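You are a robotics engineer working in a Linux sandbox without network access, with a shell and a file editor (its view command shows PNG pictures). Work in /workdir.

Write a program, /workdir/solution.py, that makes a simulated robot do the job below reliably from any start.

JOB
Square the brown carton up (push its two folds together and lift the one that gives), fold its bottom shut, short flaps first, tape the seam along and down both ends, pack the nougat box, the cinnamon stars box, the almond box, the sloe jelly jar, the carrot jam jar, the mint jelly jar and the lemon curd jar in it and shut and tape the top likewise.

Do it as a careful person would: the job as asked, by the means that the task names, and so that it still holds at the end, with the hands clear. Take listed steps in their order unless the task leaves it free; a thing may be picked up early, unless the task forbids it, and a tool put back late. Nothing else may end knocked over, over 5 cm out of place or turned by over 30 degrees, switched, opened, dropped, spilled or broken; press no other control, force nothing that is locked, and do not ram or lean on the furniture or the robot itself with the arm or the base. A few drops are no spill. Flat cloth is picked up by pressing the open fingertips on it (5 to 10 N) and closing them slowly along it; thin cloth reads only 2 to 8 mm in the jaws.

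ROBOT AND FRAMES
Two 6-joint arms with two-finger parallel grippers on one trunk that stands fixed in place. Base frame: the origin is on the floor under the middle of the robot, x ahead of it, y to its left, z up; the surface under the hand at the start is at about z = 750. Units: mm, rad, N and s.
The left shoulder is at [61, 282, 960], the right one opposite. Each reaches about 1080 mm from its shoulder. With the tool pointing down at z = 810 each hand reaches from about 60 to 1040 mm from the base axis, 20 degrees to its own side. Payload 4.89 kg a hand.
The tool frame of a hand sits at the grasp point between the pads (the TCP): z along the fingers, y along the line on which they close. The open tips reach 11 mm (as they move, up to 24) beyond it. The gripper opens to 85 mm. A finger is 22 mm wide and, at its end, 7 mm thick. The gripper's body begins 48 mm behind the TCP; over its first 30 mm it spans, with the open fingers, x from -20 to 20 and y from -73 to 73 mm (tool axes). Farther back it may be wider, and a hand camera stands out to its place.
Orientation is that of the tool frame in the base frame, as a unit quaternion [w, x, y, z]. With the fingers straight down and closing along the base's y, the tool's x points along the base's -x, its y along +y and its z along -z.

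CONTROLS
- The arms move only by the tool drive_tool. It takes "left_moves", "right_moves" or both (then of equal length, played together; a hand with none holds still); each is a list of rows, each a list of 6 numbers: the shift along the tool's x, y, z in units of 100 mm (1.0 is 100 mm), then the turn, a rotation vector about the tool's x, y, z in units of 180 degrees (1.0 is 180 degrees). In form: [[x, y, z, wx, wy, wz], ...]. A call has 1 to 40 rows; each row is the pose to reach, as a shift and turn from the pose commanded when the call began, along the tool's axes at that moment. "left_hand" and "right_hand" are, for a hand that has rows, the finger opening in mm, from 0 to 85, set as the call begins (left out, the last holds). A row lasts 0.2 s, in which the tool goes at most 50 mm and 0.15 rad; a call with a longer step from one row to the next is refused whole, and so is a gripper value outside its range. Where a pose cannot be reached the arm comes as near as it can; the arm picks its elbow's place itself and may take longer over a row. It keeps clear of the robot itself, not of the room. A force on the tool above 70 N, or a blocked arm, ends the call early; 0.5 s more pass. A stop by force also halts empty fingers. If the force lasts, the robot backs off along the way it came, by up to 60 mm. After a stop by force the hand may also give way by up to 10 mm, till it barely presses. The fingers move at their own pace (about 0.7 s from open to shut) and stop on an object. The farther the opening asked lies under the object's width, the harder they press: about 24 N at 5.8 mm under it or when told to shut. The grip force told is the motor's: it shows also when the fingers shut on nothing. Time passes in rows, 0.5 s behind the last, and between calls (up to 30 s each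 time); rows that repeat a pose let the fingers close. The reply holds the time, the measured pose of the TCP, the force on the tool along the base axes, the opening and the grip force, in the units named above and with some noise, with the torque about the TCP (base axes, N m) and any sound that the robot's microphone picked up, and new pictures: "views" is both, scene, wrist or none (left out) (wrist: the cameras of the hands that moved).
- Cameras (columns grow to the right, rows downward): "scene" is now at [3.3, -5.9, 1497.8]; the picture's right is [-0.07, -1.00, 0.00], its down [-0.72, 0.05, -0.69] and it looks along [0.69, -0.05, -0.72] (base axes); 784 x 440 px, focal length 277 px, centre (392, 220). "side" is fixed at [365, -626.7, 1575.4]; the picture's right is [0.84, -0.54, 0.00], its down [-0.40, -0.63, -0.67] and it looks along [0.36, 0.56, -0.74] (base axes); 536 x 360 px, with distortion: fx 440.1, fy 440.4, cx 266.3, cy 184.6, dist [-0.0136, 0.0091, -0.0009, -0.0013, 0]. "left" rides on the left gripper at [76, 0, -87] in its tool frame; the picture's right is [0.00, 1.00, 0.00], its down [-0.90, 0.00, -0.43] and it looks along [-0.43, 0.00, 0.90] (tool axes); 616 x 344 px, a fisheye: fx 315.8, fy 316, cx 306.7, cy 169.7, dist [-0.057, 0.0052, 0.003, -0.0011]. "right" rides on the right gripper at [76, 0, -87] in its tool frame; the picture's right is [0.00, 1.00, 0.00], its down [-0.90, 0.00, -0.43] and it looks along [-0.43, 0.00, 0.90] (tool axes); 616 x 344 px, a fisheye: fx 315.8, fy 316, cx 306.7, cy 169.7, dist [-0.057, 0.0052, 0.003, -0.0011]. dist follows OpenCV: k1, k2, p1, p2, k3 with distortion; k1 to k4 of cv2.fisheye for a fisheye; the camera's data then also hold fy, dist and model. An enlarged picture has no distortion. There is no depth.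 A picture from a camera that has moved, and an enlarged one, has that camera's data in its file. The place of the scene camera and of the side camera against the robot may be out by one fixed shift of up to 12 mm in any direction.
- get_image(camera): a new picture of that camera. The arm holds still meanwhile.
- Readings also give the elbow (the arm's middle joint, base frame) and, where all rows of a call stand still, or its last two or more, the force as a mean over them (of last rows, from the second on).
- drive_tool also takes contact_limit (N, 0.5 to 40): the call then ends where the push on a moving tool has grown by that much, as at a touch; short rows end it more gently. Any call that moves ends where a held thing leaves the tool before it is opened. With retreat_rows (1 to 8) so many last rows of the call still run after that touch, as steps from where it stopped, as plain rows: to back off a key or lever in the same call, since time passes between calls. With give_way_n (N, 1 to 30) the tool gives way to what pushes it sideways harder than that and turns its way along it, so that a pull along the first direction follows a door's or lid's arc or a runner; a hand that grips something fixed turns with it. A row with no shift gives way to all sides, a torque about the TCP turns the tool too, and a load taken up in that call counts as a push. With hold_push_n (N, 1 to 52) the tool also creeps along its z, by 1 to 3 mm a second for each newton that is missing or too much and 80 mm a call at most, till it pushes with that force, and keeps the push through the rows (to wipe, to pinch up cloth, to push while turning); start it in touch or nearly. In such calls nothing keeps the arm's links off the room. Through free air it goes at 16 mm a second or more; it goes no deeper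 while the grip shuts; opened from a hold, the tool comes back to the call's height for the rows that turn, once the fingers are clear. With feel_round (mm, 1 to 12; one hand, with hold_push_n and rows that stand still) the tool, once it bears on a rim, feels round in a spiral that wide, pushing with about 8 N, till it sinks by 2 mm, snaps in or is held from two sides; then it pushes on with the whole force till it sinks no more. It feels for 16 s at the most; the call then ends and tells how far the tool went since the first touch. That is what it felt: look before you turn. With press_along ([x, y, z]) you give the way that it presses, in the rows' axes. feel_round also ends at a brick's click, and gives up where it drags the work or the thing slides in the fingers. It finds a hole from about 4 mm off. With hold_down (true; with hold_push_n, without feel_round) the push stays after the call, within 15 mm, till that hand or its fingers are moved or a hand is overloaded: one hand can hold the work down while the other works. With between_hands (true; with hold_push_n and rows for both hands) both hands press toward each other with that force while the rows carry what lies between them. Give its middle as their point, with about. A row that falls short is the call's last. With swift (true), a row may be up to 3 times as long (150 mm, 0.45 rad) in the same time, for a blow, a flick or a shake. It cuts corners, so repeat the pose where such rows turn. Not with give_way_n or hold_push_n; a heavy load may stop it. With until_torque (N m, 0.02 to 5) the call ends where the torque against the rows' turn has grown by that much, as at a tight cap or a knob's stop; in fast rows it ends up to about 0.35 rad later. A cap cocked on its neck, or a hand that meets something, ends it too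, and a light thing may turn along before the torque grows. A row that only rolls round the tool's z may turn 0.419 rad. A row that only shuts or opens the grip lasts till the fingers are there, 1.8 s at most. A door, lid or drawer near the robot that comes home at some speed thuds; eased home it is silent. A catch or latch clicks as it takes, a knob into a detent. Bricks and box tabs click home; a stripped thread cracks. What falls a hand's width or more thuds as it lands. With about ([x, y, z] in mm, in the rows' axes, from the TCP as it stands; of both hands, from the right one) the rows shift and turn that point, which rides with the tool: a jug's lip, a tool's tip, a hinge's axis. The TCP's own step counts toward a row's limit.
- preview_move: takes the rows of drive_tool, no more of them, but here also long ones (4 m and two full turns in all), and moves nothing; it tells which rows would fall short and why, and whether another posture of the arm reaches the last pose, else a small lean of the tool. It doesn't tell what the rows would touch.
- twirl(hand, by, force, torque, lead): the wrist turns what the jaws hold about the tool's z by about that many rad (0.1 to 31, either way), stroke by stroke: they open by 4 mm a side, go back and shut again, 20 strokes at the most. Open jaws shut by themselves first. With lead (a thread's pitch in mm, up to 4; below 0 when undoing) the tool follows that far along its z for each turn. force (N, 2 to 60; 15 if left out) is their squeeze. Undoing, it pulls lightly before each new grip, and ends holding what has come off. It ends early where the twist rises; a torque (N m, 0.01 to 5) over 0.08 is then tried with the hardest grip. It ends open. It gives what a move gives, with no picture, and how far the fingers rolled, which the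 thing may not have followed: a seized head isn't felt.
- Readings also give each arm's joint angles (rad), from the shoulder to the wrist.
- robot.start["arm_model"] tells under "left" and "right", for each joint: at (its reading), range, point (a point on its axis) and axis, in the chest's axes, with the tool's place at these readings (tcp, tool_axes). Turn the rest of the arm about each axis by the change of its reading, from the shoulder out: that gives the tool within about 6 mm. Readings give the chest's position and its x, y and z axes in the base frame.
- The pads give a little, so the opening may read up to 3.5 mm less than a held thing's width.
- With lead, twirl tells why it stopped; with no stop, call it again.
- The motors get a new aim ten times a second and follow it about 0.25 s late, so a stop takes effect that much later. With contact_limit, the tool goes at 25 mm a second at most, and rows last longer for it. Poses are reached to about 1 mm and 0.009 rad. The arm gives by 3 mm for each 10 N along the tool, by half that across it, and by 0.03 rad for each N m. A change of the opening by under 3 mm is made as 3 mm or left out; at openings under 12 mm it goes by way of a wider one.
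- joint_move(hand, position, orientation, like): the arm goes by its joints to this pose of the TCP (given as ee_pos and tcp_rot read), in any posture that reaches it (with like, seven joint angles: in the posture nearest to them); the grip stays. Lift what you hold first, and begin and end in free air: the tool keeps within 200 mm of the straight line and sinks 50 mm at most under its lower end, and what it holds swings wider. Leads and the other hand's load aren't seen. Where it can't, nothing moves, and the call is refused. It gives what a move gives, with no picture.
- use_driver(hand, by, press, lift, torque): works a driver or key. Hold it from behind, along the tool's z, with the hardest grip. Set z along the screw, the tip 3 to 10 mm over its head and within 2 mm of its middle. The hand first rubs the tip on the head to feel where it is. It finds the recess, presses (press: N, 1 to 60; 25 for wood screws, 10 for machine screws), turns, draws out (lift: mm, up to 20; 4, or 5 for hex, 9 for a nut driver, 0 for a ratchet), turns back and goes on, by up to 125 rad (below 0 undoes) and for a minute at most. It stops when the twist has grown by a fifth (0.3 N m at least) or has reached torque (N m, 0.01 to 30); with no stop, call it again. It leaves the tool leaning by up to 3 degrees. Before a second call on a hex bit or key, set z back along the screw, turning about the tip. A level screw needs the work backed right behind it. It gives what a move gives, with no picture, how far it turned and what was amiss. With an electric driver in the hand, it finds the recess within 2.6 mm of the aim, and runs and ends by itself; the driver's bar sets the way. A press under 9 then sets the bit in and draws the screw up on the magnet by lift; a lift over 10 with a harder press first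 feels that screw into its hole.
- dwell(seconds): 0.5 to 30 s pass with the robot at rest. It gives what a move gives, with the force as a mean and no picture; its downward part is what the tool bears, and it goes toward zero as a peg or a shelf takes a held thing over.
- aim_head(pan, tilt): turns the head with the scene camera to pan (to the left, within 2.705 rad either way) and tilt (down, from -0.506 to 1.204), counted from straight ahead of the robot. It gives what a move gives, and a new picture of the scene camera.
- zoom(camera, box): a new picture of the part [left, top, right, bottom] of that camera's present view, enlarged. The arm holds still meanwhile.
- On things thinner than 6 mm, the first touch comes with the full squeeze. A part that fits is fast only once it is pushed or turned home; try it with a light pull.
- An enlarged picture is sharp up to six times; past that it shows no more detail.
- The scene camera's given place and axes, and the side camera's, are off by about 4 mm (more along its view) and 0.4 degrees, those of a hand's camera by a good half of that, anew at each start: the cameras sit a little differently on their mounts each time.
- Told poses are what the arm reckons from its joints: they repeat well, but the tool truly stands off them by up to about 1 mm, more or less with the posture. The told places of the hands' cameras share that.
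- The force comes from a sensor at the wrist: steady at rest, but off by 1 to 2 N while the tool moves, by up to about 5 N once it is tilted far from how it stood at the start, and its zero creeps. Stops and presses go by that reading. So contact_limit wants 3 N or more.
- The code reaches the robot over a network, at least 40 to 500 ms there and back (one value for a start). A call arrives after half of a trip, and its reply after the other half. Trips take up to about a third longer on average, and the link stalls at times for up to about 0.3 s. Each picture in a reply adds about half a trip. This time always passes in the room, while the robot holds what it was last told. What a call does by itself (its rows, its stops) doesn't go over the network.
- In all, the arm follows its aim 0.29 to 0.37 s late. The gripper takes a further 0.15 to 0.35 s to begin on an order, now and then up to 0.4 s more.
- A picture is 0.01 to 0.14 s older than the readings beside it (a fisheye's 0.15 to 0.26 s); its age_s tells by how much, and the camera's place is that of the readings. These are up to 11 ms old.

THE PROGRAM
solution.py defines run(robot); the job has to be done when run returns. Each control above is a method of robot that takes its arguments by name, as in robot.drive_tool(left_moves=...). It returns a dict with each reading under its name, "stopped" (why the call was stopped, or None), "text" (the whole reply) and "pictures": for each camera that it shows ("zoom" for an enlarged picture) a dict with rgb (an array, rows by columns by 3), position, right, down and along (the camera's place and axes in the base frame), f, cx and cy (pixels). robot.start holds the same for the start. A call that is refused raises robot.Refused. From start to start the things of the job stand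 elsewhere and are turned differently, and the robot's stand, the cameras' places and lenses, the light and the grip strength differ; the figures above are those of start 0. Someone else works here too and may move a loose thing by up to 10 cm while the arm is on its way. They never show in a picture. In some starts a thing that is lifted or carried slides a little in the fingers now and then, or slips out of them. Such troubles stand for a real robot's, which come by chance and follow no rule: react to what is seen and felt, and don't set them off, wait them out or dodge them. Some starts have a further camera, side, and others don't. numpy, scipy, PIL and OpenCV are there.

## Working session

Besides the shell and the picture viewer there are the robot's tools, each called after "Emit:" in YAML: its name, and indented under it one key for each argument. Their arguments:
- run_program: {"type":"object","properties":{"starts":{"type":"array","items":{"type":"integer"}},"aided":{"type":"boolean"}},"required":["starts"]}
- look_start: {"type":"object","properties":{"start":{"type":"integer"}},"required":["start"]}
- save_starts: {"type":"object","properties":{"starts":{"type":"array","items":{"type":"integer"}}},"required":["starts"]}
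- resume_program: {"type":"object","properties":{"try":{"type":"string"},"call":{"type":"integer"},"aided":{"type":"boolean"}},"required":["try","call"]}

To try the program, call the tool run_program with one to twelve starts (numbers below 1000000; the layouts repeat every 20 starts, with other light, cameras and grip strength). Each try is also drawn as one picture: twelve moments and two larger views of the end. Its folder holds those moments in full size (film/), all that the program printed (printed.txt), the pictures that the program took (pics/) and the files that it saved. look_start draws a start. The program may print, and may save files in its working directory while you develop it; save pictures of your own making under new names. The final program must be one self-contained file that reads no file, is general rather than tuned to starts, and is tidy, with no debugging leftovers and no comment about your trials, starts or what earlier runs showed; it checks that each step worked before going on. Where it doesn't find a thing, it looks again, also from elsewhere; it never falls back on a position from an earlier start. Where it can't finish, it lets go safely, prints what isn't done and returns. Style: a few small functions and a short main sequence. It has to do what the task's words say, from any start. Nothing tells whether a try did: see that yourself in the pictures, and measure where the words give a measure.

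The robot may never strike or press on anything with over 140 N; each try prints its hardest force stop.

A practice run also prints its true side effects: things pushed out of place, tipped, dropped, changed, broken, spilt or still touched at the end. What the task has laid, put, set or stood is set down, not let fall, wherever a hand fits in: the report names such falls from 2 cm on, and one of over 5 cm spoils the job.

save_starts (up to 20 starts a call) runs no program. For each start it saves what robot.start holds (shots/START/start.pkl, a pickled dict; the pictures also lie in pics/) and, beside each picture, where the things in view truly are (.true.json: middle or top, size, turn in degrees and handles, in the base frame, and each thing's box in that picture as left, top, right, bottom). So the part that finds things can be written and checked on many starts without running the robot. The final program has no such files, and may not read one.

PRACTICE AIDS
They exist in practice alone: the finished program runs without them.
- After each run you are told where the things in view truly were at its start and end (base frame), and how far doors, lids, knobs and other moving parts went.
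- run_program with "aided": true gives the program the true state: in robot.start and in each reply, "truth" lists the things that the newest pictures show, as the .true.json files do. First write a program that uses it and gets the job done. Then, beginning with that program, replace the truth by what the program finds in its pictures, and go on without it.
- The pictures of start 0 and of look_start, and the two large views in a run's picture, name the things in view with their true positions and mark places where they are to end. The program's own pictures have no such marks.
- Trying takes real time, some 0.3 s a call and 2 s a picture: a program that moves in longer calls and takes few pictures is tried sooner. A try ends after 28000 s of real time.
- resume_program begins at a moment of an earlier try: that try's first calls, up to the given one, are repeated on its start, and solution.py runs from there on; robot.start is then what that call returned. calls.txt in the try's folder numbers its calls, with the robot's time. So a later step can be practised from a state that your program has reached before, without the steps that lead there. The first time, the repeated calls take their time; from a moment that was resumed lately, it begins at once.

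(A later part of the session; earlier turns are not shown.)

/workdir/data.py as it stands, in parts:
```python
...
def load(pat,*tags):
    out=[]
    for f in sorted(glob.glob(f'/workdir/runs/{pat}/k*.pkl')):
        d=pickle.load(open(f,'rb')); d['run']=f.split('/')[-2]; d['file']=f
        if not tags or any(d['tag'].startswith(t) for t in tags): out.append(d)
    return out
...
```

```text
truly, at the start (base frame, mm): brown carton middle [599.0, 32.0, 764.0], turned -90.0 degrees; nougat box middle [553.0, -463.0, 792.0], turned 3.0 degrees; brown carton inside top [557.0, 32.0, 838.0], turned -90.0 degrees; cinnamon stars box middle [748.0, -119.0, 792.0], turned -73.0 degrees; almond box middle [700.0, -426.0, 792.0], turned 12.0 degrees; sloe jelly jar middle [773.0, 301.0, 794.0], turned -153.0 degrees; carrot jam jar middle [521.0, 233.0, 794.0], turned 78.0 degrees; mint jelly jar middle [741.0, 185.0, 794.0], turned -158.0 degrees; lemon curd jar middle [619.0, 267.0, 794.0], turned -23.0 degrees; red tape gun middle [601.0, -309.0, 791.0], turned 3.0 degrees; brown carton left wall middle [600.0, 64.0, 770.0], turned to 2.0 degrees (shut 90.0, open 0.0); brown carton left bottom flap middle [518.0, 65.0, 770.0], turned to 0.0 degrees (shut 90.0, open 0.0); brown carton left top flap middle [681.0, 64.0, 770.0], turned to 0.0 degrees (shut 90.0, open 0.0); brown carton front bottom flap middle [514.0, 32.0, 764.0], turned to -0.0 degrees (shut 90.0, open 0.0); brown carton front top flap middle [685.0, 31.0, 764.0], turned to -0.0 degrees (shut 90.0, open 0.0); brown carton back top flap middle [684.0, -114.0, 773.0], turned to 0.0 degrees (shut 90.0, open 0.0)
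truly, at the end (base frame, mm): brown carton middle [551.0, -76.0, 812.0], turned 180.0 degrees; nougat box middle [552.0, 44.0, 796.0], turned -1.0 degrees; brown carton inside top [551.0, -1.0, 770.0], turned 180.0 degrees; cinnamon stars box middle [671.0, -125.0, 792.0], turned -80.0 degrees; almond box middle [700.0, -426.0, 792.0], turned 12.0 degrees; sloe jelly jar middle [773.0, 301.0, 794.0], turned -153.0 degrees; carrot jam jar middle [521.0, 233.0, 794.0], turned 78.0 degrees; mint jelly jar middle [741.0, 185.0, 794.0], turned -158.0 degrees; lemon curd jar middle [619.0, 267.0, 794.0], turned -23.0 degrees; brown carton front top flap middle [551.0, -97.0, 890.0], turned to -35.1 degrees (shut 90.0, open 0.0); red tape gun middle [602.0, -310.0, 791.0], turned 3.0 degrees; brown carton back top flap middle [552.0, 94.0, 890.0], turned to -35.5 degrees (shut 90.0, open 0.0); brown carton right top flap middle [444.0, -1.0, 893.0], turned to 0.0 degrees (shut 90.0, open 0.0); brown carton left top flap middle [658.0, -2.0, 893.0], turned to 0.0 degrees (shut 90.0, open 0.0); brown carton back wall middle [552.0, 73.0, 812.0], turned to 90.1 degrees (shut 90.0, open 0.0); parcel work board middle [609.0, -86.0, 756.0], turned -90.0 degrees
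truly, parts that move: brown carton left wall turns from 90 (shut) to 0 (open) degrees: 2 at the start, 2 to 94.7 on the way, 89.9 at the end; brown carton left bottom flap turns from 90 (shut) to 0 (open) degrees: 0 at the start, -2.2 to 97.8 on the way, 89.9 at the end; brown carton left top flap turns from 90 (shut) to 0 (open) degrees: 0 at the start, 0 to 0 on the way, 0 at the end; brown carton front bottom flap turns from 90 (shut) to 0 (open) degrees: -0 at the start, -1.4 to 90.3 on the way, 90.2 at the end; brown carton front top flap turns from 90 (shut) to 0 (open) degrees: -0 at the start, -35.1 to 0.1 on the way, -35.1 at the end; brown carton back top flap turns from 90 (shut) to 0 (open) degrees: 0 at the start, -35.5 to 1.2 on the way, -35.5 at the end; brown carton back bottom flap turns from 90 (shut) to 0 (open) degrees: 0 at the start, -1.5 to 90.5 on the way, 90.3 at the end; brown carton back wall turns from 90 (shut) to 0 (open) degrees: 178 at the start, 85.3 to 178 on the way, 90.1 at the end

start 61: the program ran to its end; ended at 590 s after 229 calls; force stops 0; side effects: none; picture: runs/039_start61/film.png
truly, at the start (base frame, mm): brown carton middle [705.0, 87.0, 764.0], turned -90.0 degrees; nougat box middle [713.0, -376.0, 792.0], turned 77.0 degrees; brown carton inside top [663.0, 87.0, 838.0], turned -90.0 degrees; cinnamon stars box middle [647.0, -380.0, 792.0], turned 107.0 degrees; almond box middle [869.0, -380.0, 792.0], turned -90.0 degrees; sloe jelly jar middle [879.0, 241.0, 794.0], turned -22.0 degrees; carrot jam jar middle [881.0, 356.0, 794.0], turned 144.0 degrees; mint jelly jar middle [604.0, 316.0, 794.0], turned 100.0 degrees; lemon curd jar middle [760.0, 267.0, 794.0], turned -14.0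 degrees; brown carton left bottom flap middle [624.0, 120.0, 770.0], turned to 0.0 degrees (shut 90.0, open 0.0); brown carton left wall middle [705.0, 120.0, 770.0], turned to 2.0 degrees (shut 90.0, open 0.0); red tape gun middle [708.0, -254.0, 791.0], turned 3.0 degrees; brown carton left top flap middle [786.0, 120.0, 770.0], turned to 0.0 degrees (shut 90.0, open 0.0); brown carton front bottom flap middle [620.0, 87.0, 764.0], turned to -0.0 degrees (shut 90.0, open 0.0); brown carton right bottom flap middle [624.0, -90.0, 766.0], turned to -0.0 degrees (shut 90.0, open 0.0); brown carton back bottom flap middle [620.0, -58.0, 773.0], turned to 0.0 degrees (shut 90.0, open 0.0)
truly, at the end (base frame, mm): brown carton middle [655.0, -76.0, 812.0], turned 177.0 degrees; nougat box middle [661.0, 46.0, 795.0], turned 176.0 degrees; brown carton inside top [659.0, -2.0, 770.0], turned 177.0 degrees; cinnamon stars box middle [655.0, -47.0, 795.0], turned 176.0 degrees; almond box middle [657.0, -3.0, 795.0], turned 177.0 degrees; sloe jelly jar middle [724.0, 23.0, 801.0], turned -18.0 degrees; carrot jam jar middle [721.0, -34.0, 801.0], turned 135.0 degrees; mint jelly jar middle [594.0, 33.0, 801.0], turned 91.0 degrees; red tape gun middle [710.0, -253.0, 791.0], turned 3.0 degrees; brown carton front top flap middle [657.0, -40.0, 860.0], turned to 90.3 degrees (shut 90.0, open 0.0); brown carton right top flap middle [589.0, 2.0, 856.0], turned to 90.0 degrees (shut 90.0, open 0.0); brown carton back top flap middle [661.0, 35.0, 860.0], turned to 90.3 degrees (shut 90.0, open 0.0); brown carton back wall middle [663.0, 72.0, 812.0], turned to 90.2 degrees (shut 90.0, open 0.0)
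truly, parts that move: brown carton left bottom flap turns from 90 (shut) to 0 (open) degrees: 0 at the start, -1.1 to 98.8 on the way, 89.7 at the end; brown carton left wall turns from 90 (shut) to 0 (open) degrees: 2 at the start, 2 to 94.3 on the way, 89.8 at the end; brown carton left top flap turns from 90 (shut) to 0 (open) degrees: 0 at the start, 0 to 95.9 on the way, 90 at the end; brown carton front bottom flap turns from 90 (shut) to 0 (open) degrees: -0 at the start, -1.1 to 90.3 on the way, 90 at the end; brown carton right bottom flap turns from 90 (shut) to 0 (open) degrees: -0 at the start, -0 to 99.1 on the way, 89.7 at the end; brown carton back bottom flap turns from 90 (shut) to 0 (open) degrees: 0 at the start, -1.5 to 90.6 on the way, 90 at the end; brown carton right wall turns from 90 (shut) to 0 (open) degrees: 2 at the start, 2 to 94.3 on the way, 89.8 at the end; brown carton back top flap turns from 90 (shut) to 0 (open) degrees: 0 at the start, -35.6 to 90.7 on the way, 90.3 at the end

start 65: the program ran to its end; ended at 529 s after 234 calls; force stops 0; side effects: none; picture: runs/039_start65/film.png
truly, at the start (base frame, mm): nougat box middle [522.0, -408.0, 792.0], turned -81.0 degrees; brown carton inside top [513.0, 87.0, 838.0], turned -90.0 degrees; cinnamon stars box middle [636.0, -403.0, 792.0], turned 94.0 degrees; almond box middle [719.0, -380.0, 792.0], turned -90.0 degrees; sloe jelly jar middle [686.0, 287.0, 794.0], turned 40.0 degrees; carrot jam jar middle [510.0, 288.0, 794.0], turned -151.0 degrees; mint jelly jar middle [600.0, 263.0, 794.0], turned 149.0 degrees; lemon curd jar middle [711.0, 150.0, 794.0], turned -177.0 degrees; red tape gun middle [558.0, -254.0, 791.0], turned 3.0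 degrees; brown carton left wall middle [555.0, 120.0, 770.0], turned to 2.0 degrees (shut 90.0, open 0.0); brown carton left top flap middle [636.0, 120.0, 770.0], turned to 0.0 degrees (shut 90.0, open 0.0); brown carton left bottom flap middle [474.0, 120.0, 770.0], turned to 0.0 degrees (shut 90.0, open 0.0); brown carton front top flap middle [640.0, 87.0, 764.0], turned to -0.0 degrees (shut 90.0, open 0.0); brown carton front bottom flap middle [470.0, 87.0, 764.0], turned to -0.0 degrees (shut 90.0, open 0.0); brown carton right top flap middle [636.0, -90.0, 766.0], turned to -0.0 degrees (shut 90.0, open 0.0); brown carton back top flap middle [640.0, -58.0, 773.0], turned to 0.0 degrees (shut 90.0, open 0.0)
truly, at the end (base frame, mm): brown carton middle [529.0, -79.0, 812.0], turned 176.0 degrees; nougat box middle [536.0, 42.0, 795.0], turned -3.0 degrees; brown carton inside top [533.0, -5.0, 770.0], turned 176.0 degrees; cinnamon stars box middle [529.0, -51.0, 795.0], turned 176.0 degrees; almond box middle [532.0, -4.0, 795.0], turned 176.0 degrees; sloe jelly jar middle [600.0, 21.0, 801.0], turned 42.0 degrees; carrot jam jar middle [468.0, 30.0, 801.0], turned -160.0 degrees; mint jelly jar middle [464.0, -29.0, 801.0], turned 148.0 degrees; lemon curd jar middle [596.0, -37.0, 801.0], turned -127.0 degrees; red tape gun middle [559.0, -253.0, 791.0], turned 4.0 degrees; brown carton front top flap middle [531.0, -43.0, 860.0], turned to 90.3 degrees (shut 90.0, open 0.0); brown carton left top flap middle [603.0, -10.0, 856.0], turned to 90.0 degrees (shut 90.0, open 0.0); brown carton back top flap middle [536.0, 32.0, 860.0], turned to 90.3 degrees (shut 90.0, open 0.0); brown carton right top flap middle [464.0, -1.0, 856.0], turned to 90.0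 degrees (shut 90.0, open 0.0); brown carton back wall middle [538.0, 69.0, 812.0], turned to 90.1 degrees (shut 90.0, open 0.0)
truly, parts that move: brown carton left wall turns from 90 (shut) to 0 (open) degrees: 2 at the start, 2 to 94.6 on the way, 89.9 at the end; brown carton left top flap turns from 90 (shut) to 0 (open) degrees: 0 at the start, 0 to 96.7 on the way, 90 at the end; brown carton left bottom flap turns from 90 (shut) to 0 (open) degrees: 0 at the start, -2.6 to 98.7 on the way, 89.7 at the end; brown carton front top flap turns from 90 (shut) to 0 (open) degrees: -0 at the start, -35.4 to 90.3 on the way, 90.3 at the end; brown carton front bottom flap turns from 90 (shut) to 0 (open) degrees: -0 at the start, -1.5 to 90.3 on the way, 90 at the end; brown carton right top flap turns from 90 (shut) to 0 (open) degrees: -0 at the start, -0 to 97 on the way, 90 at the end; brown carton back top flap turns from 90 (shut) to 0 (open) degrees: 0 at the start, -36.3 to 90.8 on the way, 90.3 at the end; brown carton right wall turns from 90 (shut) to 0 (open) degrees: 2 at the start, 2 to 92.5 on the way, 89.9 at the end

start 71: the program ran to its end; ended at 505 s after 228 calls; force stops 0; side effects: none; picture: runs/039_start71/film.png
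truly, at the start (base frame, mm): brown carton middle [601.0, 24.0, 764.0], turned -90.0 degrees; nougat box middle [629.0, -443.0, 792.0], turned -90.0 degrees; brown carton inside top [558.0, 25.0, 838.0], turned -90.0 degrees; cinnamon stars box middle [701.0, -467.0, 792.0], turned 61.0 degrees; almond box middle [761.0, -444.0, 792.0], turned -90.0 degrees; sloe jelly jar middle [717.0, 283.0, 794.0], turned -167.0 degrees; carrot jam jar middle [580.0, 245.0, 794.0], turned -106.0 degrees; mint jelly jar middle [670.0, 184.0, 794.0], turned -19.0 degrees; lemon curd jar middle [749.0, 171.0, 794.0], turned 167.0 degrees; red tape gun middle [601.0, -317.0, 791.0], turned 3.0 degrees; brown carton left bottom flap middle [520.0, 58.0, 770.0], turned to 0.0 degrees (shut 90.0, open 0.0); brown carton left wall middle [601.0, 57.0, 770.0], turned to 2.0 degrees (shut 90.0, open 0.0); brown carton back wall middle [599.0, -120.0, 773.0], turned to 178.0 degrees (shut 90.0, open 0.0); brown carton back bottom flap middle [514.0, -120.0, 773.0], turned to 0.0 degrees (shut 90.0, open 0.0); brown carton front bottom flap middle [515.0, 25.0, 764.0], turned to -0.0 degrees (shut 90.0, open 0.0); brown carton back top flap middle [684.0, -121.0, 773.0], turned to 0.0 degrees (shut 90.0, open 0.0)
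truly, at the end (base frame, mm): brown carton middle [547.0, -73.0, 812.0], turned 178.0 degrees; nougat box middle [550.0, 48.0, 795.0], turned 178.0 degrees; brown carton inside top [549.0, 1.0, 770.0], turned 178.0 degrees; cinnamon stars box middle [547.0, -43.0, 795.0], turned 179.0 degrees; almond box middle [548.0, 3.0, 795.0], turned 178.0 degrees; sloe jelly jar middle [615.0, 31.0, 801.0], turned -163.0 degrees; carrot jam jar middle [484.0, 35.0, 801.0], turned -113.0 degrees; mint jelly jar middle [482.0, -25.0, 801.0], turned -15.0 degrees; lemon curd jar middle [615.0, -28.0, 801.0], turned 145.0 degrees; red tape gun middle [604.0, -315.0, 791.0], turned 3.0 degrees; brown carton front top flap middle [548.0, -36.0, 860.0], turned to 90.3 degrees (shut 90.0, open 0.0); brown carton back top flap middle [550.0, 39.0, 860.0], turned to 90.3 degrees (shut 90.0, open 0.0); brown carton back wall middle [551.0, 76.0, 812.0], turned to 90.1 degrees (shut 90.0, open 0.0); brown carton left top flap middle [619.0, -1.0, 856.0], turned to 90.0 degrees (shut 90.0, open 0.0); brown carton right top flap middle [479.0, 3.0, 856.0], turned to 90.0 degrees (shut 90.0, open 0.0); parcel work board middle [610.0, -93.0, 756.0], turned -90.0 degrees
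truly, parts that move: brown carton left bottom flap turns from 90 (shut) to 0 (open) degrees: 0 at the start, -1.8 to 99 on the way, 89.7 at the end; brown carton left wall turns from 90 (shut) to 0 (open) degrees: 2 at the start, 2 to 95 on the way, 89.9 at the end; brown carton back wall turns from 90 (shut) to 0 (open) degrees: 178 at the start, 85 to 178 on the way, 90.1 at the end; brown carton back bottom flap turns from 90 (shut) to 0 (open) degrees: 0 at the start, -1.5 to 90.6 on the way, 90 at the end; brown carton front bottom flap turns from 90 (shut) to 0 (open) degrees: -0 at the start, -1.5 to 90.3 on the way, 90 at the end; brown carton back top flap turns from 90 (shut) to 0 (open) degrees: 0 at the start, -34.6 to 90.8 on the way, 90.3 at the end; brown carton right bottom flap turns from 90 (shut) to 0 (open) degrees: -0 at the start, -0 to 99.3 on the way, 89.8 at the end; brown carton right wall turns from 90 (shut) to 0 (open) degrees: 2 at the start, 2 to 92.4 on the way, 89.9 at the end

start 75: the program ran to its end; ended at 500 s after 231 calls; force stops 0; side effects: none; picture: runs/039_start75/film.png
truly, at the start (base frame, mm): brown carton middle [555.0, 137.0, 764.0], turned -90.0 degrees; nougat box middle [558.0, -320.0, 792.0], turned 20.0 degrees; brown carton inside top [513.0, 137.0, 838.0], turned -90.0 degrees; cinnamon stars box middle [653.0, -330.0, 792.0], turned -90.0 degrees; almond box middle [719.0, -330.0, 792.0], turned -90.0 degrees; sloe jelly jar middle [621.0, 357.0, 794.0], turned -14.0 degrees; carrot jam jar middle [715.0, 48.0, 794.0], turned -178.0 degrees; mint jelly jar middle [455.0, 299.0, 794.0], turned 110.0 degrees; lemon curd jar middle [720.0, 301.0, 794.0], turned 36.0 degrees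; brown carton left top flap middle [636.0, 170.0, 770.0], turned to 0.0 degrees (shut 90.0, open 0.0); brown carton left wall middle [555.0, 170.0, 770.0], turned to 2.0 degrees (shut 90.0, open 0.0); red tape gun middle [558.0, -204.0, 791.0], turned 3.0 degrees; brown carton front top flap middle [640.0, 137.0, 764.0], turned to -0.0 degrees (shut 90.0, open 0.0); brown carton left bottom flap middle [474.0, 170.0, 770.0], turned to 0.0 degrees (shut 90.0, open 0.0); brown carton front bottom flap middle [470.0, 137.0, 764.0], turned to -0.0 degrees (shut 90.0, open 0.0); brown carton back wall middle [555.0, -8.0, 773.0], turned to 178.0 degrees (shut 90.0, open 0.0)
truly, at the end (base frame, mm): brown carton middle [528.0, -35.0, 812.0], turned 178.0 degrees; nougat box middle [531.0, 86.0, 795.0], turned -2.0 degrees; brown carton inside top [531.0, 40.0, 770.0], turned 178.0 degrees; cinnamon stars box middle [529.0, -6.0, 795.0], turned 179.0 degrees; almond box middle [529.0, 41.0, 795.0], turned -1.0 degrees; carrot jam jar middle [597.0, 68.0, 801.0], turned 112.0 degrees; mint jelly jar middle [467.0, 71.0, 801.0], turned 103.0 degrees; lemon curd jar middle [596.0, 8.0, 801.0], turned 29.0 degrees; red tape gun middle [570.0, -202.0, 791.0], turned 2.0 degrees; brown carton back top flap middle [532.0, 77.0, 860.0], turned to 90.3 degrees (shut 90.0, open 0.0); brown carton back wall middle [533.0, 114.0, 812.0], turned to 90.1 degrees (shut 90.0, open 0.0); brown carton front top flap middle [530.0, 2.0, 860.0], turned to 90.3 degrees (shut 90.0, open 0.0); brown carton right top flap middle [461.0, 42.0, 856.0], turned to 90.0 degrees (shut 90.0, open 0.0); brown carton left top flap middle [601.0, 37.0, 856.0], turned to 90.0 degrees (shut 90.0, open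 0.0)
truly, parts that move: brown carton left top flap turns from 90 (shut) to 0 (open) degrees: 0 at the start, 0 to 96.8 on the way, 90 at the end; brown carton left wall turns from 90 (shut) to 0 (open) degrees: 2 at the start, 2 to 95.6 on the way, 89.9 at the end; brown carton front top flap turns from 90 (shut) to 0 (open) degrees: -0 at the start, -35.1 to 90.3 on the way, 90.3 at the end; brown carton left bottom flap turns from 90 (shut) to 0 (open) degrees: 0 at the start, -1 to 99.4 on the way, 89.7 at the end; brown carton front bottom flap turns from 90 (shut) to 0 (open) degrees: -0 at the start, -1.5 to 90.3 on the way, 90 at the end; brown carton back wall turns from 90 (shut) to 0 (open) degrees: 178 at the start, 84.4 to 178 on the way, 90.1 at the end; brown carton back top flap turns from 90 (shut) to 0 (open) degrees: 0 at the start, -34.9 to 90.8 on the way, 90.3 at the end; brown carton back bottom flap turns from 90 (shut) to 0 (open) degrees: 0 at the start, -1.5 to 90.6 on the way, 90.1 at the end

start 85: the program ran to its end; ended at 542 s after 226 calls; force stops 0; side effects: none; picture: runs/039_start85/film.png
truly, at the start (base frame, mm): brown carton middle [555.0, 87.0, 764.0], turned -90.0 degrees; nougat box middle [522.0, -408.0, 792.0], turned -81.0 degrees; brown carton inside top [513.0, 87.0, 838.0], turned -90.0 degrees; cinnamon stars box middle [636.0, -403.0, 792.0], turned 94.0 degrees; almond box middle [719.0, -380.0, 792.0], turned -90.0 degrees; sloe jelly jar middle [686.0, 287.0, 794.0], turned 40.0 degrees; carrot jam jar middle [510.0, 288.0, 794.0], turned -151.0 degrees; mint jelly jar middle [600.0, 263.0, 794.0], turned 149.0 degrees; lemon curd jar middle [711.0, 150.0, 794.0], turned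 -177.0 degrees; brown carton left top flap middle [636.0, 120.0, 770.0], turned to 0.0 degrees (shut 90.0, open 0.0); red tape gun middle [558.0, -254.0, 791.0], turned 3.0 degrees; brown carton left wall middle [555.0, 120.0, 770.0], turned to 2.0 degrees (shut 90.0, open 0.0); brown carton front top flap middle [640.0, 87.0, 764.0], turned to -0.0 degrees (shut 90.0, open 0.0); brown carton left bottom flap middle [474.0, 120.0, 770.0], turned to 0.0 degrees (shut 90.0, open 0.0); brown carton right bottom flap middle [474.0, -90.0, 766.0], turned to -0.0 degrees (shut 90.0, open 0.0); brown carton right wall middle [555.0, -90.0, 766.0], turned to 2.0 degrees (shut 90.0, open 0.0)
truly, at the end (base frame, mm): brown carton middle [529.0, -76.0, 812.0], turned 178.0 degrees; nougat box middle [534.0, 45.0, 795.0], turned -2.0 degrees; brown carton inside top [532.0, -2.0, 770.0], turned 178.0 degrees; cinnamon stars box middle [530.0, -46.0, 795.0], turned 178.0 degrees; almond box middle [531.0, 1.0, 795.0], turned 177.0 degrees; sloe jelly jar middle [598.0, 27.0, 801.0], turned 44.0 degrees; carrot jam jar middle [467.0, 31.0, 801.0], turned -158.0 degrees; mint jelly jar middle [464.0, -28.0, 801.0], turned 154.0 degrees; lemon curd jar middle [595.0, -32.0, 801.0], turned -126.0 degrees; red tape gun middle [559.0, -254.0, 791.0], turned 3.0 degrees; brown carton front top flap middle [530.0, -39.0, 860.0], turned to 90.3 degrees (shut 90.0, open 0.0); brown carton back top flap middle [533.0, 36.0, 860.0], turned to 90.3 degrees (shut 90.0, open 0.0); brown carton left top flap middle [602.0, -4.0, 856.0], turned to 90.0 degrees (shut 90.0, open 0.0); brown carton back wall middle [534.0, 72.0, 812.0], turned to 90.1 degrees (shut 90.0, open 0.0); brown carton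 right top flap middle [462.0, 1.0, 856.0], turned to 90.0 degrees (shut 90.0, open 0.0)
truly, parts that move: brown carton left top flap turns from 90 (shut) to 0 (open) degrees: 0 at the start, 0 to 97 on the way, 90 at the end; brown carton left wall turns from 90 (shut) to 0 (open) degrees: 2 at the start, 2 to 95.3 on the way, 89.9 at the end; brown carton front top flap turns from 90 (shut) to 0 (open) degrees: -0 at the start, -35.5 to 90.3 on the way, 90.3 at the end; brown carton left bottom flap turns from 90 (shut) to 0 (open) degrees: 0 at the start, -2.3 to 98 on the way, 89.7 at the end; brown carton right bottom flap turns from 90 (shut) to 0 (open) degrees: -0 at the start, -0 to 98.1 on the way, 89.7 at the end; brown carton right wall turns from 90 (shut) to 0 (open) degrees: 2 at the start, 2 to 95.3 on the way, 89.9 at the end; brown carton back wall turns from 90 (shut) to 0 (open) degrees: 178 at the start, 84.7 to 178 on the way, 90.1 at the end; brown carton back top flap turns from 90 (shut) to 0 (open) degrees: 0 at the start, -36.4 to 90.8 on the way, 90.3 at the end
```

```bash
cd /workdir; for d in runs/039_start*; do echo "== $d: $(tail -2 $d/log.txt | cut -c1-60 | tr '\n' ' ')"; grep -E "Trouble|taped|out of reach|thud|gun straight False" $d/log.txt | cut -c1-170; done
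```

```text
== runs/039_start40: Not done: stand it bottom up; fold the bottom shut; tape the END w812 
Trouble: stopped in row 21 (right hand): the force on the tool passed its limit at 75 N (the readings are from after the stop); the commanded pose is now the measured one
Trouble: the fingers missed a flap
Trouble: stopped in row 20 (right hand): the force on the tool passed its limit at 90 N (the readings are from after the stop); the commanded pose is now the measured one
  #46 t94 L1 [537.1 73.7 810.2] F[2.8 0.6 -1.8] w48.0 g0.1 ['left hand out of reach, approached as far as the arm can: row 1 (row 1: the arm would meet the other arm; sho
  #47 t94 L1 [545.3 74.1 822.4] F[3.3 0.7 -2.6] w48.0 g0.0 ['left hand out of reach, approached as far as the arm can: row 1 (row 1: the arm would meet the other arm; sho
Trouble: the carton was not found
== runs/039_start42: The carton is packed and taped. END w3592 
   taped min 0.69 mean 0.79: 85 83 83 84 81 78 79 80 79 78 77 76 76 75 76 69 69
   taped min 0.05 mean 0.15: 8 7 11 12 11 10 5
   taped min 0.59 mean 0.77: 87 83 82 81 82 80 78 77 76 75 77 78 77 74 76 65 59
   taped min 0.17 mean 0.20: 22 20 18 20 18 17 20
The carton is packed and taped.
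== runs/039_start45: Not done: tape the top; take the hands away END w3829 
   taped min 0.69 mean 0.75: 78 80 78 78 79 74 71 72 75 75 74 71 73 70 73 69 69
   taped min 0.08 mean 0.18: 8 10 15 12 15 13 11
  #215 t476 R25 [506.9 -272.6 846.6] F[0.4 -0.5 0.9] w0.0 g28.1 ['heard: thud', 'stopped in row 21 (right hand): the held thing left the tool; the commanded pose is now t
Trouble: stopped in row 21 (right hand): the held thing left the tool; the commanded pose is now the measured one
  #223 t489 R7 [451.9 -289.4 856.7] F[0.6 0.5 1.0] w44.0 g0.1 ["right hand out of reach, approached as far as the arm can: row 6 (row 6: the arm would meet the robot's bo
Trouble: a pose was out of reach
  #226 t493 R1 [451.9 -289.4 856.5] F[0.3 -0.1 1.2] w54.1 g0.1 ["right hand out of reach, approached as far as the arm can: row 1 (row 1: the arm would meet the robot's b
  #232 t503 R7 [451.6 -289.6 857.8] F[0.5 -0.4 0.4] w44.0 g0.0 ["right hand out of reach, approached as far as the arm can: row 6 (row 6: the arm would meet the robot's b
Trouble: a pose was out of reach
  #235 t506 R1 [451.7 -289.5 857.6] F[-0.2 -0.1 0.8] w54.1 g0.1 ["right hand out of reach, approached as far as the arm can: row 1 (row 1: the arm would meet the robot's 
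== runs/039_start49: The carton is packed and taped. END w4521 
   taped min 0.73 mean 0.81: 87 85 86 82 82 79 79 79 77 80 78 79 77 77 76 73 73
   taped min 0.10 mean 0.18: 10 12 13 13 13 11 13
Trouble: stopped in row 6 (right hand): the held thing left the tool; the commanded pose is now the measured one
Trouble: stopped in row 22 (right hand): the held thing left the tool; the commanded pose is now the measured one
   taped min 0.70 mean 0.80: 88 85 87 81 83 78 78 78 74 78 78 78 78 78 76 76 70
   taped min 0.20 mean 0.26: 20 20 27 28 27 26 27
The carton is packed and taped.
== runs/039_start52: The carton is packed and taped. END w3833 
   taped min 0.64 mean 0.74: 80 80 78 78 77 75 74 73 72 73 72 72 72 73 74 68 64
   taped min 0.12 mean 0.19: 18 18 18 15 13 13 12
   taped min 0.63 mean 0.74: 83 78 79 76 78 75 75 72 71 70 70 71 70 71 74 68 63
   taped min 0.18 mean 0.21: 24 23 21 20 20 18 19
The carton is packed and taped.
== runs/039_start56: The carton is packed and taped. END w3531 
   taped min 0.61 mean 0.71: 78 74 75 76 74 70 72 72 70 68 68 67 67 67 69 65 61
   taped min 0.11 mean 0.23: 20 19 22 20 16 11 12
   taped min 0.55 mean 0.70: 80 75 76 72 74 71 71 69 69 70 69 70 68 67 69 61 55
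   taped min 0.23 mean 0.27: 30 29 25 23 23 25 24
The carton is packed and taped.
== runs/039_start57: Not done: pack the cinnamon stars box; pack the almond box;  END w2178 
   taped min 0.70 mean 0.76: 82 81 78 77 76 73 75 73 72 75 72 70 73 74 73 74 75
   taped min 0.06 mean 0.16: 15 11 10 11 6 10 10
  #114 t269 R28 [672.6 -128.1 1014.5] F[0.8 0.6 0.8] w77.2 g0.0 ['right hand out of reach, approached as far as the arm can: row 24 (row 24: joint 6 at its end (1 is at t
Trouble: a pose was out of reach
  #119 t286 R32 [666.5 -133.5 1017.2] F[0.2 0.5 -0.2] w77.2 g0.3 ['right hand out of reach, approached as far as the arm can: row 28 (row 28: joint 6 at its end (1 is at 
Trouble: a pose was out of reach
  #124 t303 R32 [666.5 -134.8 1017.8] F[0.6 -0.5 0.0] w77.2 g0.0 ['right hand out of reach, approached as far as the arm can: row 28 (row 28: joint 6 at its end (1 is at 
Trouble: a pose was out of reach
== runs/039_start61: The carton is packed and taped. END w4042 
   taped min 0.73 mean 0.78: 81 79 78 79 77 76 76 74 74 73 75 74 74 75 85 79 76
   taped min 0.08 mean 0.14: 8 10 10 9 9 10 10
   taped min 0.74 mean 0.78: 84 82 82 81 80 79 77 77 76 75 75 75 75 75 75 76 74
   taped min 0.19 mean 0.21: 19 20 22 21 21 21 20
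The carton is packed and taped.
== runs/039_start65: The carton is packed and taped. END w3952 
   taped min 0.70 mean 0.75: 80 78 79 77 78 75 74 72 74 73 73 70 72 72 74 72 70
   taped min 0.15 mean 0.22: 16 15 17 18 18 18 15
   taped min 0.59 mean 0.73: 81 78 78 79 76 75 74 73 72 71 73 73 72 70 72 61 59
   taped min 0.26 mean 0.30: 34 32 29 27 28 26 27
The carton is packed and taped.
== runs/039_start71: The carton is packed and taped. END w3632 
   taped min 0.68 mean 0.75: 81 80 81 79 77 74 75 75 73 72 74 72 73 74 77 71 68
   taped min 0.07 mean 0.14: 8 8 8 9 11 10 7
   taped min 0.67 mean 0.75: 81 80 79 77 78 75 76 74 70 73 71 72 72 71 74 70 67
   taped min 0.17 mean 0.21: 19 19 19 19 18 18 17
The carton is packed and taped.
== runs/039_start75: The carton is packed and taped. END w3539 
   taped min 0.66 mean 0.74: 81 79 78 79 75 74 75 73 74 72 74 69 74 72 73 67 66
   taped min 0.10 mean 0.19: 15 15 15 12 11 10 12
   taped min 0.55 mean 0.73: 82 80 78 77 76 73 75 74 70 70 73 73 72 71 73 61 55
   taped min 0.22 mean 0.25: 29 26 22 23 22 25 24
The carton is packed and taped.
== runs/039_start85: The carton is packed and taped. END w3862 
   taped min 0.70 mean 0.75: 78 78 80 78 78 74 73 72 72 71 72 73 72 70 72 73 72
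   taped min 0.16 mean 0.26: 22 23 24 18 18 19 16
   taped min 0.59 mean 0.74: 82 77 78 78 76 75 74 72 73 71 75 72 71 69 72 63 59
   taped min 0.28 mean 0.32: 33 35 34 30 32 28 28
The carton is packed and taped.
```

```bash
cd /workdir; sed -n '/== square/,$p' runs/039_start40/log.txt | cut -c1-250 | head -60; sed -n '/== pack the cinn/,$p' runs/039_start57/log.txt | cut -c1-220 | head -50
```

```text
== square the carton up #17 t23 w174
  #18 t28 L7 [698.4 256.1 898.2] F[-0.8 0.0 -0.2] w0.0 g31.7 R7 [630.1 -128.2 898.1] F[0.1 -0.3 -0.3] w0.0 g23.7 
   carton True lying (0, 0, 0, 0) [657.1 64.5 -0.6 1.8] err [2.1 -0.1 -0.6 -0.2] q31/32 | 
  #20 t32 L11 [706.0 251.5 789.7] F[5.1 28.8 2.4] w0.0 g33.8 R11 [634.4 -122.8 787.7] F[-5.5 -30.2 2.9] w0.0 g33.7 
  #21 t36 L25 [706.8 218.3 787.7] F[-0.9 1.1 -0.1] w0.0 g30.7 R25 [635.4 -119.5 920.4] F[-0.5 1.1 -0.8] w0.0 g23.5 ['stopped in row 21 (right hand): the force on the tool passed its limit at 75 N (the readings are from after the stop); the commanded 
  #22 t38 L3 [687.0 236.5 877.4] F[-1.0 -0.1 -0.1] w0.0 g31.4 R3 [615.4 -146.0 1000.5] F[-0.1 0.0 -2.1] w0.0 g24.2 
Trouble: stopped in row 21 (right hand): the force on the tool passed its limit at 75 N (the readings are from after the stop); the commanded pose is now the measured one
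  #23 t40 L3 [686.8 236.5 877.7] F[0.3 0.0 -0.2] w9.9 g0.1 R3 [615.5 -145.9 1000.5] F[-0.4 -0.3 -1.0] w9.9 g0.0 
  #24 t40 L1 [697.1 237.3 906.1] F[-1.3 0.4 -0.2] w9.9 g0.0 
  #25 t41 R1 [615.8 -130.1 1026.3] F[-0.1 0.4 -1.6] w9.9 g0.1 
  #26 t44 L9 [540.6 358.5 1129.5] F[0.6 -0.2 -0.5] w9.9 g0.0 R9 [540.4 -320.9 1130.4] F[-0.1 -0.9 -0.3] w9.9 g0.1 
  #27 t47 L7 [703.8 254.7 899.8] F[0.3 -0.1 -0.5] w0.0 g36.0 R7 [635.4 -129.3 898.3] F[-0.3 -0.1 -0.1] w0.0 g35.7 
   carton True lying (0, 0, 0, 0) [658.1 25.9 -0.9 22.2] err [2.1 -1.7 -0.9 0.6] q33/33 | 
  #29 t49 L2 [705.6 211.8 899.8] F[-0.5 0.6 -0.9] w0.0 g35.7 R2 [635.4 -159.9 946.5] F[-0.1 0.2 -0.9] w0.0 g35.3 
   carton True lying (0, 0, 0, 0) [658.3 25.7 -0.9 22.1] err [2.3 -1.8 -0.9 0.5] q35/35 | 
  #31 t54 L11 [705.9 207.4 789.4] F[-0.5 4.2 -0.5] w0.0 g33.9 R11 [636.9 -154.8 837.0] F[-1.7 -4.7 -0.2] w0.0 g33.8 
  #32 t60 L25 [704.8 168.7 799.3] F[-1.6 0.0 -0.2] w0.0 g35.6 R25 [637.3 -61.4 930.5] F[0.3 0.2 -1.3] w0.0 g35.0 
  #33 t63 L8 [705.2 212.9 789.1] F[-0.6 -0.1 -0.3] w0.0 g34.9 R8 [635.9 -148.4 868.5] F[0.2 0.7 -0.6] w0.0 g35.2 
  #34 t64 L3 [684.6 233.0 878.1] F[-1.0 0.5 0.2] w0.0 g35.4 R3 [615.8 -173.8 948.3] F[0.0 -0.2 -0.9] w0.0 g35.3 
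   carton True lying (0, 0, 0, 0) [647.1 -18.3 -3.5 25.1] err [1.8 -4.3 -0.5 4.5] q28/24 | 
== stand it bottom up #35 t64 w521
   carton True lying (0, 0, 0, 0) [647.7 -18.3 -3.5 25.0] err [2.3 -4.4 -0.5 4.4] q28/12 | 
  #37 t73 L25 [549.6 89.7 803.0] F[1.7 -4.7 7.9] w37.8 g0.0 R25 [531.2 -110.6 798.2] F[-15.6 -11.1 37.0] w35.8 g0.1 
   #37 ~ nougat box [594.0, -335.0, 792.0] -> [619.0, -325.0, 792.0] yaw 166.0 tilt 0
   #37 ~ cinnamon stars box [753.0, -330.0, 792.0] -> [777.0, -318.0, 792.0] yaw -89.0 tilt 0
   #37 ~ almond box [819.0, -330.0, 792.0] -> [843.0, -317.0, 792.0] yaw -89.0 tilt 0
   #37 ~ sloe jelly jar [831.0, 365.0, 794.0] -> [844.0, 378.0, 794.0] yaw 57.0 tilt 0
   #37 ~ carrot jam jar [630.0, 303.0, 794.0] -> [644.0, 313.0, 794.0] yaw -89.0 tilt 0
   #37 ~ mint jelly jar [750.0, 404.0, 794.0] -> [762.0, 416.0, 794.0] yaw 25.0 tilt 0
   #37 ~ lemon curd jar [631.0, 372.0, 794.0] -> [644.0, 382.0, 794.0] yaw -165.0 tilt 0
  #38 t75 L3 [551.2 91.4 800.3] F[4.4 1.8 3.2] w4.5 g39.4 R3 [539.3 -106.6 789.6] F[0.3 -3.0 7.1] w0.0 g35.1 
   #38 ~ almond box [843.0, -317.0, 792.0] -> [845.0, -315.0, 792.0] yaw -89.0 tilt 0
Trouble: the fingers missed a flap
  #39 t77 L3 [551.2 92.4 800.9] F[3.2 1.3 0.9] w14.7 g0.1 R3 [539.0 -105.5 791.9] F[2.0 1.8 12.0] w9.0 g0.1 
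  #40 t78 L1 [528.7 73.4 807.6] F[3.6 -0.2 -1.3] w14.7 g0.0 
  #41 t79 R1 [517.1 -124.3 798.1] F[1.7 -1.9 2.4] w9.9 g0.0 
  #42 t84 L19 [540.9 358.5 1130.3] F[1.0 0.1 -0.3] w14.7 g0.0 R19 [539.9 -320.9 1129.9] F[-0.4 -0.2 -0.4] w9.9 g0.2 
   #42 ~ red tape gun [658.0, -204.0, 791.0] -> [683.0, -192.0, 791.0] yaw 4.0 tilt 0
   carton True lying (0, 0, 0, 0) [692.0 12.2 4.2 22.7] err [1.1 -4.0 -0.8 4.2] q27/12 | 
  #44 t90 L23 [541.5 85.9 804.4] F[3.8 1.1 -1.8] w38.1 g0.0 R23 [553.5 -109.3 819.1] F[2.2 0.0 6.1] w38.1 g0.6 ['stopped in row 20 (right hand): the force on the tool passed its limit at 90 N (the readings are from after the stop); the commanded pose
Trouble: stopped in row 20 (right hand): the force on the tool passed its limit at 90 N (the readings are from after the stop); the commanded pose is now the measured one
  #45 t93 L3 [541.9 85.9 805.0] F[2.1 1.2 -1.9] w48.0 g0.1 R3 [554.1 -108.6 819.6] F[1.6 -0.7 3.1] w48.0 g0.0 
  #46 t94 L1 [537.1 73.7 810.2] F[2.8 0.6 -1.8] w48.0 g0.1 ['left hand out of reach, approached as far as the arm can: row 1 (row 1: the arm would meet the other arm; short by 16.0 mm and 0.0 rad)']
  #47 t94 L1 [545.3 74.1 822.4] F[3.3 0.7 -2.6] w48.0 g0.0 ['left hand out of reach, approached as far as the arm can: row 1 (row 1: the arm would meet the other arm; short by 21.0 mm and 0.0 rad)']
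   carton NOT FOUND ['8', '8', '15', '9']
Trouble: the carton was not found
  #50 t101 L3 [545.2 73.9 822.2] F[3.1 0.4 -2.5] w57.9 g0.0 R3 [554.1 -108.6 819.7] F[1.5 -0.7 3.2] w57.9 g0.1 
  #51 t102 L1 [535.2 47.9 833.9] F[1.4 1.0 -2.0] w57.9 g0.0 
   #51 ~ red tape gun [683.0, -192.0, 791.0] -> [678.0, -189.0, 791.0] yaw 8.0 tilt 0
  #52 t103 R1 [545.2 -134.1 833.0] F[2.2 -0.9 2.8] w57.9 g0.1 
  #53 t106 L15 [539.9 360.8 1130.2] F[1.4 0.1 -0.5] w57.9 g0.1 R15 [538.9 -334.4 1120.4] F[-0.5 0.1 0.4] w57.9 g0.1 
Not done: stand it bottom up; fold the bottom shut; tape the bottom; turn the carton over; open the top; pack the nougat box; pack the cinnamon stars box; pack the almond box; pack the sloe jelly jar; pack the carrot jam jar; pack the mint jelly jar;
END w812
== pack the cinnamon stars box #109 t256 w1890
  #110 t261 R18 [732.3 -122.2 870.5] F[0.5 -0.3 -0.3] w77.2 g0.1 
   #110 ~ cinnamon stars box [753.0, -118.0, 792.0] -> [701.0, -123.0, 792.0] yaw -81.0 tilt 0
   #111 ~ cinnamon stars box [701.0, -123.0, 792.0] -> [671.0, -125.0, 792.0] yaw -80.0 tilt 0
   top cinnam wrist q9 None
   top cinnam wrist q68 [670.1 -126.7 822.0] err [-0.9 -1.7 y0.3]
  #113 t264 R4 [732.1 -122.0 1019.7] F[0.7 0.5 0.6] w77.2 g0.0 
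  #114 t269 R28 [672.6 -128.1 1014.5] F[0.8 0.6 0.8] w77.2 g0.0 ['right hand out of reach, approached as far as the arm can: row 24 (row 24: joint 6 at its end (1 is at the shoulder); short by 3.0 mm and 0.14 rad)']
Trouble: a pose was out of reach
  #115 t271 L3 [540.0 358.7 1129.1] F[0.7 0.3 0.0] w10.0 g0.0 R3 [672.6 -128.2 1014.5] F[0.9 0.4 1.0] w85.2 g0.1 
  #116 t272 L1 [540.1 358.5 1159.0] F[1.0 0.8 -0.5] w10.0 g0.1 
  #117 t273 R1 [678.1 -126.5 1043.3] F[0.6 0.1 0.0] w85.2 g0.0 
  #118 t280 L29 [540.1 359.3 1130.1] F[1.0 1.1 0.9] w10.0 g0.0 R29 [540.2 -320.2 1129.3] F[1.2 -0.1 0.0] w85.2 g0.2 
  #119 t286 R32 [666.5 -133.5 1017.2] F[0.2 0.5 -0.2] w77.2 g0.3 ['right hand out of reach, approached as far as the arm can: row 28 (row 28: joint 6 at its end (1 is at the shoulder); short by 9.0 mm and 0.14 rad)']
Trouble: a pose was out of reach
  #120 t288 L3 [540.1 359.4 1130.1] F[0.9 0.9 0.2] w20.1 g0.0 R3 [666.5 -133.6 1017.2] F[0.0 0.5 -0.2] w85.2 g0.1 
  #121 t289 L1 [540.4 359.5 1160.0] F[0.8 0.0 -0.4] w20.1 g0.1 
  #122 t290 R1 [672.1 -132.5 1046.8] F[1.3 0.2 0.1] w85.2 g0.1 
  #123 t297 L29 [540.4 359.8 1129.9] F[-0.2 0.5 0.8] w20.1 g0.1 R29 [540.2 -320.7 1130.3] F[0.9 -0.3 -0.4] w85.2 g0.1 
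  #124 t303 R32 [666.5 -134.8 1017.8] F[0.6 -0.5 0.0] w77.2 g0.0 ['right hand out of reach, approached as far as the arm can: row 28 (row 28: joint 6 at its end (1 is at the shoulder); short by 9.0 mm and 0.14 rad)']
Trouble: a pose was out of reach
  #125 t305 L3 [540.5 359.9 1129.8] F[0.5 1.1 0.6] w29.9 g0.0 R3 [666.5 -134.6 1017.8] F[0.9 -0.6 -0.1] w85.2 g0.0 
  #126 t306 L1 [539.8 360.1 1160.5] F[-0.4 0.4 0.6] w29.9 g0.1 
  #127 t307 R1 [671.7 -133.3 1046.9] F[0.5 0.4 0.5] w85.2 g0.1 
  #128 t313 L29 [539.5 360.1 1129.6] F[0.3 0.9 0.4] w29.9 g0.1 R29 [539.2 -319.7 1130.1] F[0.4 0.3 -0.6] w85.2 g0.1 
Not done: pack the cinnamon stars box; pack the almond box; pack the sloe jelly jar; pack the carrot jam jar; pack the mint jelly jar; pack the lemon curd jar; clear the carton; fold the top shut; tape the top; take the 
END w2178
```

```bash
cd /workdir; sed -n '/== square/,/== stand/p' runs/037_start40/log.txt | cut -c1-200; grep -h -A4 "== square" runs/039_start*/log.txt | grep -E "L11|L25" | cut -c1-150; ls runs/039_start40/film; python3 -c "
import pickle,glob
s=pickle.load(open('shots/0/start.pkl','rb'))
for j in s['arm_model']['right']['joints'] if isinstance(s['arm_model']['right'],dict) and 'joints' in s['arm_model']['right'] else s['arm_model']['right']: print(j)
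"
```

```text
== square the carton up #17 t23 w145
  #18 t28 L7 [697.7 257.4 898.6] F[-0.3 0.4 0.5] w0.0 g31.4 R7 [630.8 -127.8 898.6] F[-0.2 -0.6 -0.3] w0.0 g23.8 
   carton True lying (0, 0, 0, 0) [652.2 64.5 -0.6 2.9] err [-2.8 -0.1 -0.6 0.9] q32/17 | 
  #20 t32 L11 [700.9 252.8 790.0] F[5.3 27.6 0.1] w0.0 g34.0 R11 [629.2 -121.6 787.0] F[-3.9 -28.7 1.0] w0.0 g33.9 
  #21 t38 L25 [697.6 204.9 799.6] F[-0.3 1.6 -1.0] w0.0 g31.9 R25 [631.3 -26.6 931.8] F[0.4 -1.4 -0.4] w0.0 g34.0 
  #22 t40 R8 [629.8 -167.9 868.8] F[-0.2 -0.3 -1.1] w0.0 g23.9 
  #23 t42 L3 [677.6 224.6 889.4] F[-1.0 0.3 0.2] w0.0 g31.5 R3 [610.6 -192.7 948.1] F[-0.2 0.3 -1.8] w0.0 g23.7 
   carton True lying (0, 0, 0, 0) [656.1 27.1 -2.1 34.9] err [1.1 -0.2 -1.1 -0.6] q36/15 | 
== stand it bottom up #24 t42 w305
  #20 t32 L11 [706.0 251.5 789.7] F[5.1 28.8 2.4] w0.0 g33.8 R11 [634.4 -122.8 787.7] F[-5.5 -30.2 2.9] w0.0 g33.7 
  #21 t36 L25 [706.8 218.3 787.7] F[-0.9 1.1 -0.1] w0.0 g30.7 R25 [635.4 -119.5 920.4] F[-0.5 1.1 -0.8] w0.0 g23.5 ['stopped in row 21 (right hand): t
  #21 t36 L11 [512.9 302.6 789.1] F[-2.1 35.9 2.6] w0.0 g21.7 R11 [534.4 -72.6 788.1] F[0.7 -35.0 4.3] w0.0 g21.6 
  #20 t32 L11 [538.4 201.4 788.5] F[-1.3 31.1 2.9] w0.0 g24.2 R11 [539.5 -173.3 788.2] F[1.0 -31.9 4.4] w0.0 g25.0 
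  #21 t37 L25 [538.1 154.3 798.8] F[1.7 0.0 -0.4] w0.0 g25.5 R25 [538.8 -77.7 930.9] F[-1.5 -1.1 4.0] w0.0 g25.0 
  #20 t33 L11 [588.8 205.0 788.2] F[0.5 30.7 2.3] w0.0 g19.9 R11 [586.0 -170.2 788.5] F[-0.5 -30.9 3.5] w0.0 g19.9 
  #21 t39 L25 [588.2 158.2 798.8] F[0.4 2.0 -2.0] w0.0 g19.9 R25 [586.1 -74.2 930.9] F[-0.7 -3.1 1.9] w0.0 g20.0 
  #20 t34 L11 [588.2 202.8 788.1] F[-0.1 31.6 2.0] w0.0 g28.7 R11 [586.3 -172.1 788.3] F[0.2 -31.4 3.8] w0.0 g28.8 
  #21 t40 L25 [587.5 155.7 798.4] F[2.3 2.1 -2.3] w0.0 g28.9 R25 [586.8 -75.6 930.8] F[0.8 -3.4 2.8] w0.0 g28.8 
  #21 t32 L11 [538.7 352.0 788.7] F[0.1 30.9 1.0] w0.0 g20.8 R11 [536.6 -23.0 787.6] F[-0.7 -30.1 3.4] w0.0 g21.0 
  #22 t38 L25 [537.9 305.7 798.3] F[-0.5 0.9 -1.5] w0.0 g21.2 R25 [536.6 72.9 931.5] F[-1.5 -2.5 3.0] w0.0 g21.1 
  #20 t33 L11 [577.9 146.7 787.9] F[-0.8 31.6 3.3] w0.0 g17.1 R11 [573.6 -228.5 788.4] F[-0.4 -31.5 1.6] w0.0 g16.6 
  #21 t39 L25 [577.2 99.8 798.5] F[0.8 2.2 -1.0] w0.0 g17.2 R25 [574.8 -132.5 931.5] F[0.0 -2.0 2.9] w0.0 g17.2 
  #21 t43 L11 [689.3 201.8 788.7] F[-0.2 27.8 2.3] w0.0 g32.3 R11 [685.7 -173.5 788.1] F[-0.8 -28.7 1.5] w0.0 g32.1 
  #22 t50 L25 [688.8 155.1 799.2] F[0.8 1.6 -0.2] w0.0 g31.8 R25 [686.0 -77.7 931.7] F[1.3 -2.3 4.2] w0.0 g32.1 
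  #20 t34 L11 [540.0 202.0 788.7] F[1.1 30.7 1.0] w0.0 g24.3 R11 [537.1 -172.9 787.7] F[0.5 -31.1 1.5] w0.0 g23.7 
  #20 t32 L11 [584.4 141.0 788.0] F[-0.8 29.5 1.7] w0.0 g24.5 R11 [578.5 -234.1 787.8] F[-1.3 -31.0 1.9] w0.0 g24.9 
  #21 t37 L25 [582.5 93.5 798.4] F[0.7 -0.6 -2.1] w0.0 g25.0 R25 [579.0 -138.2 931.2] F[-1.3 -2.3 0.9] w0.0 g24.5 
  #21 t33 L11 [536.9 252.9 788.5] F[-0.2 34.6 3.0] w0.0 g11.0 R11 [536.5 -123.0 788.3] F[-1.2 -34.3 4.5] w0.0 g11.3 
  #22 t39 L25 [536.9 205.6 798.3] F[0.5 1.9 -1.1] w0.0 g11.0 R25 [536.4 -26.2 931.3] F[1.2 -2.2 2.0] w0.0 g11.3 
  #20 t37 L11 [539.9 203.2 788.0] F[0.1 31.4 2.7] w0.0 g28.9 R11 [536.5 -172.4 787.5] F[-0.6 -30.8 2.1] w0.0 g29.0 
  #21 t43 L25 [539.5 155.8 798.9] F[-0.7 0.9 -1.8] w0.0 g28.7 R25 [536.8 -76.4 930.9] F[-1.3 -0.4 2.5] w0.0 g29.7 
00_0s.png
01_7s.png
02_23s.png
03_28s.png
04_41s.png
05_47s.png
06_60s.png
07_66s.png
08_79s.png
09_90s.png
10_102s.png
11_106s.png
at
range
point
axis
slides
tcp
tool_axes
```

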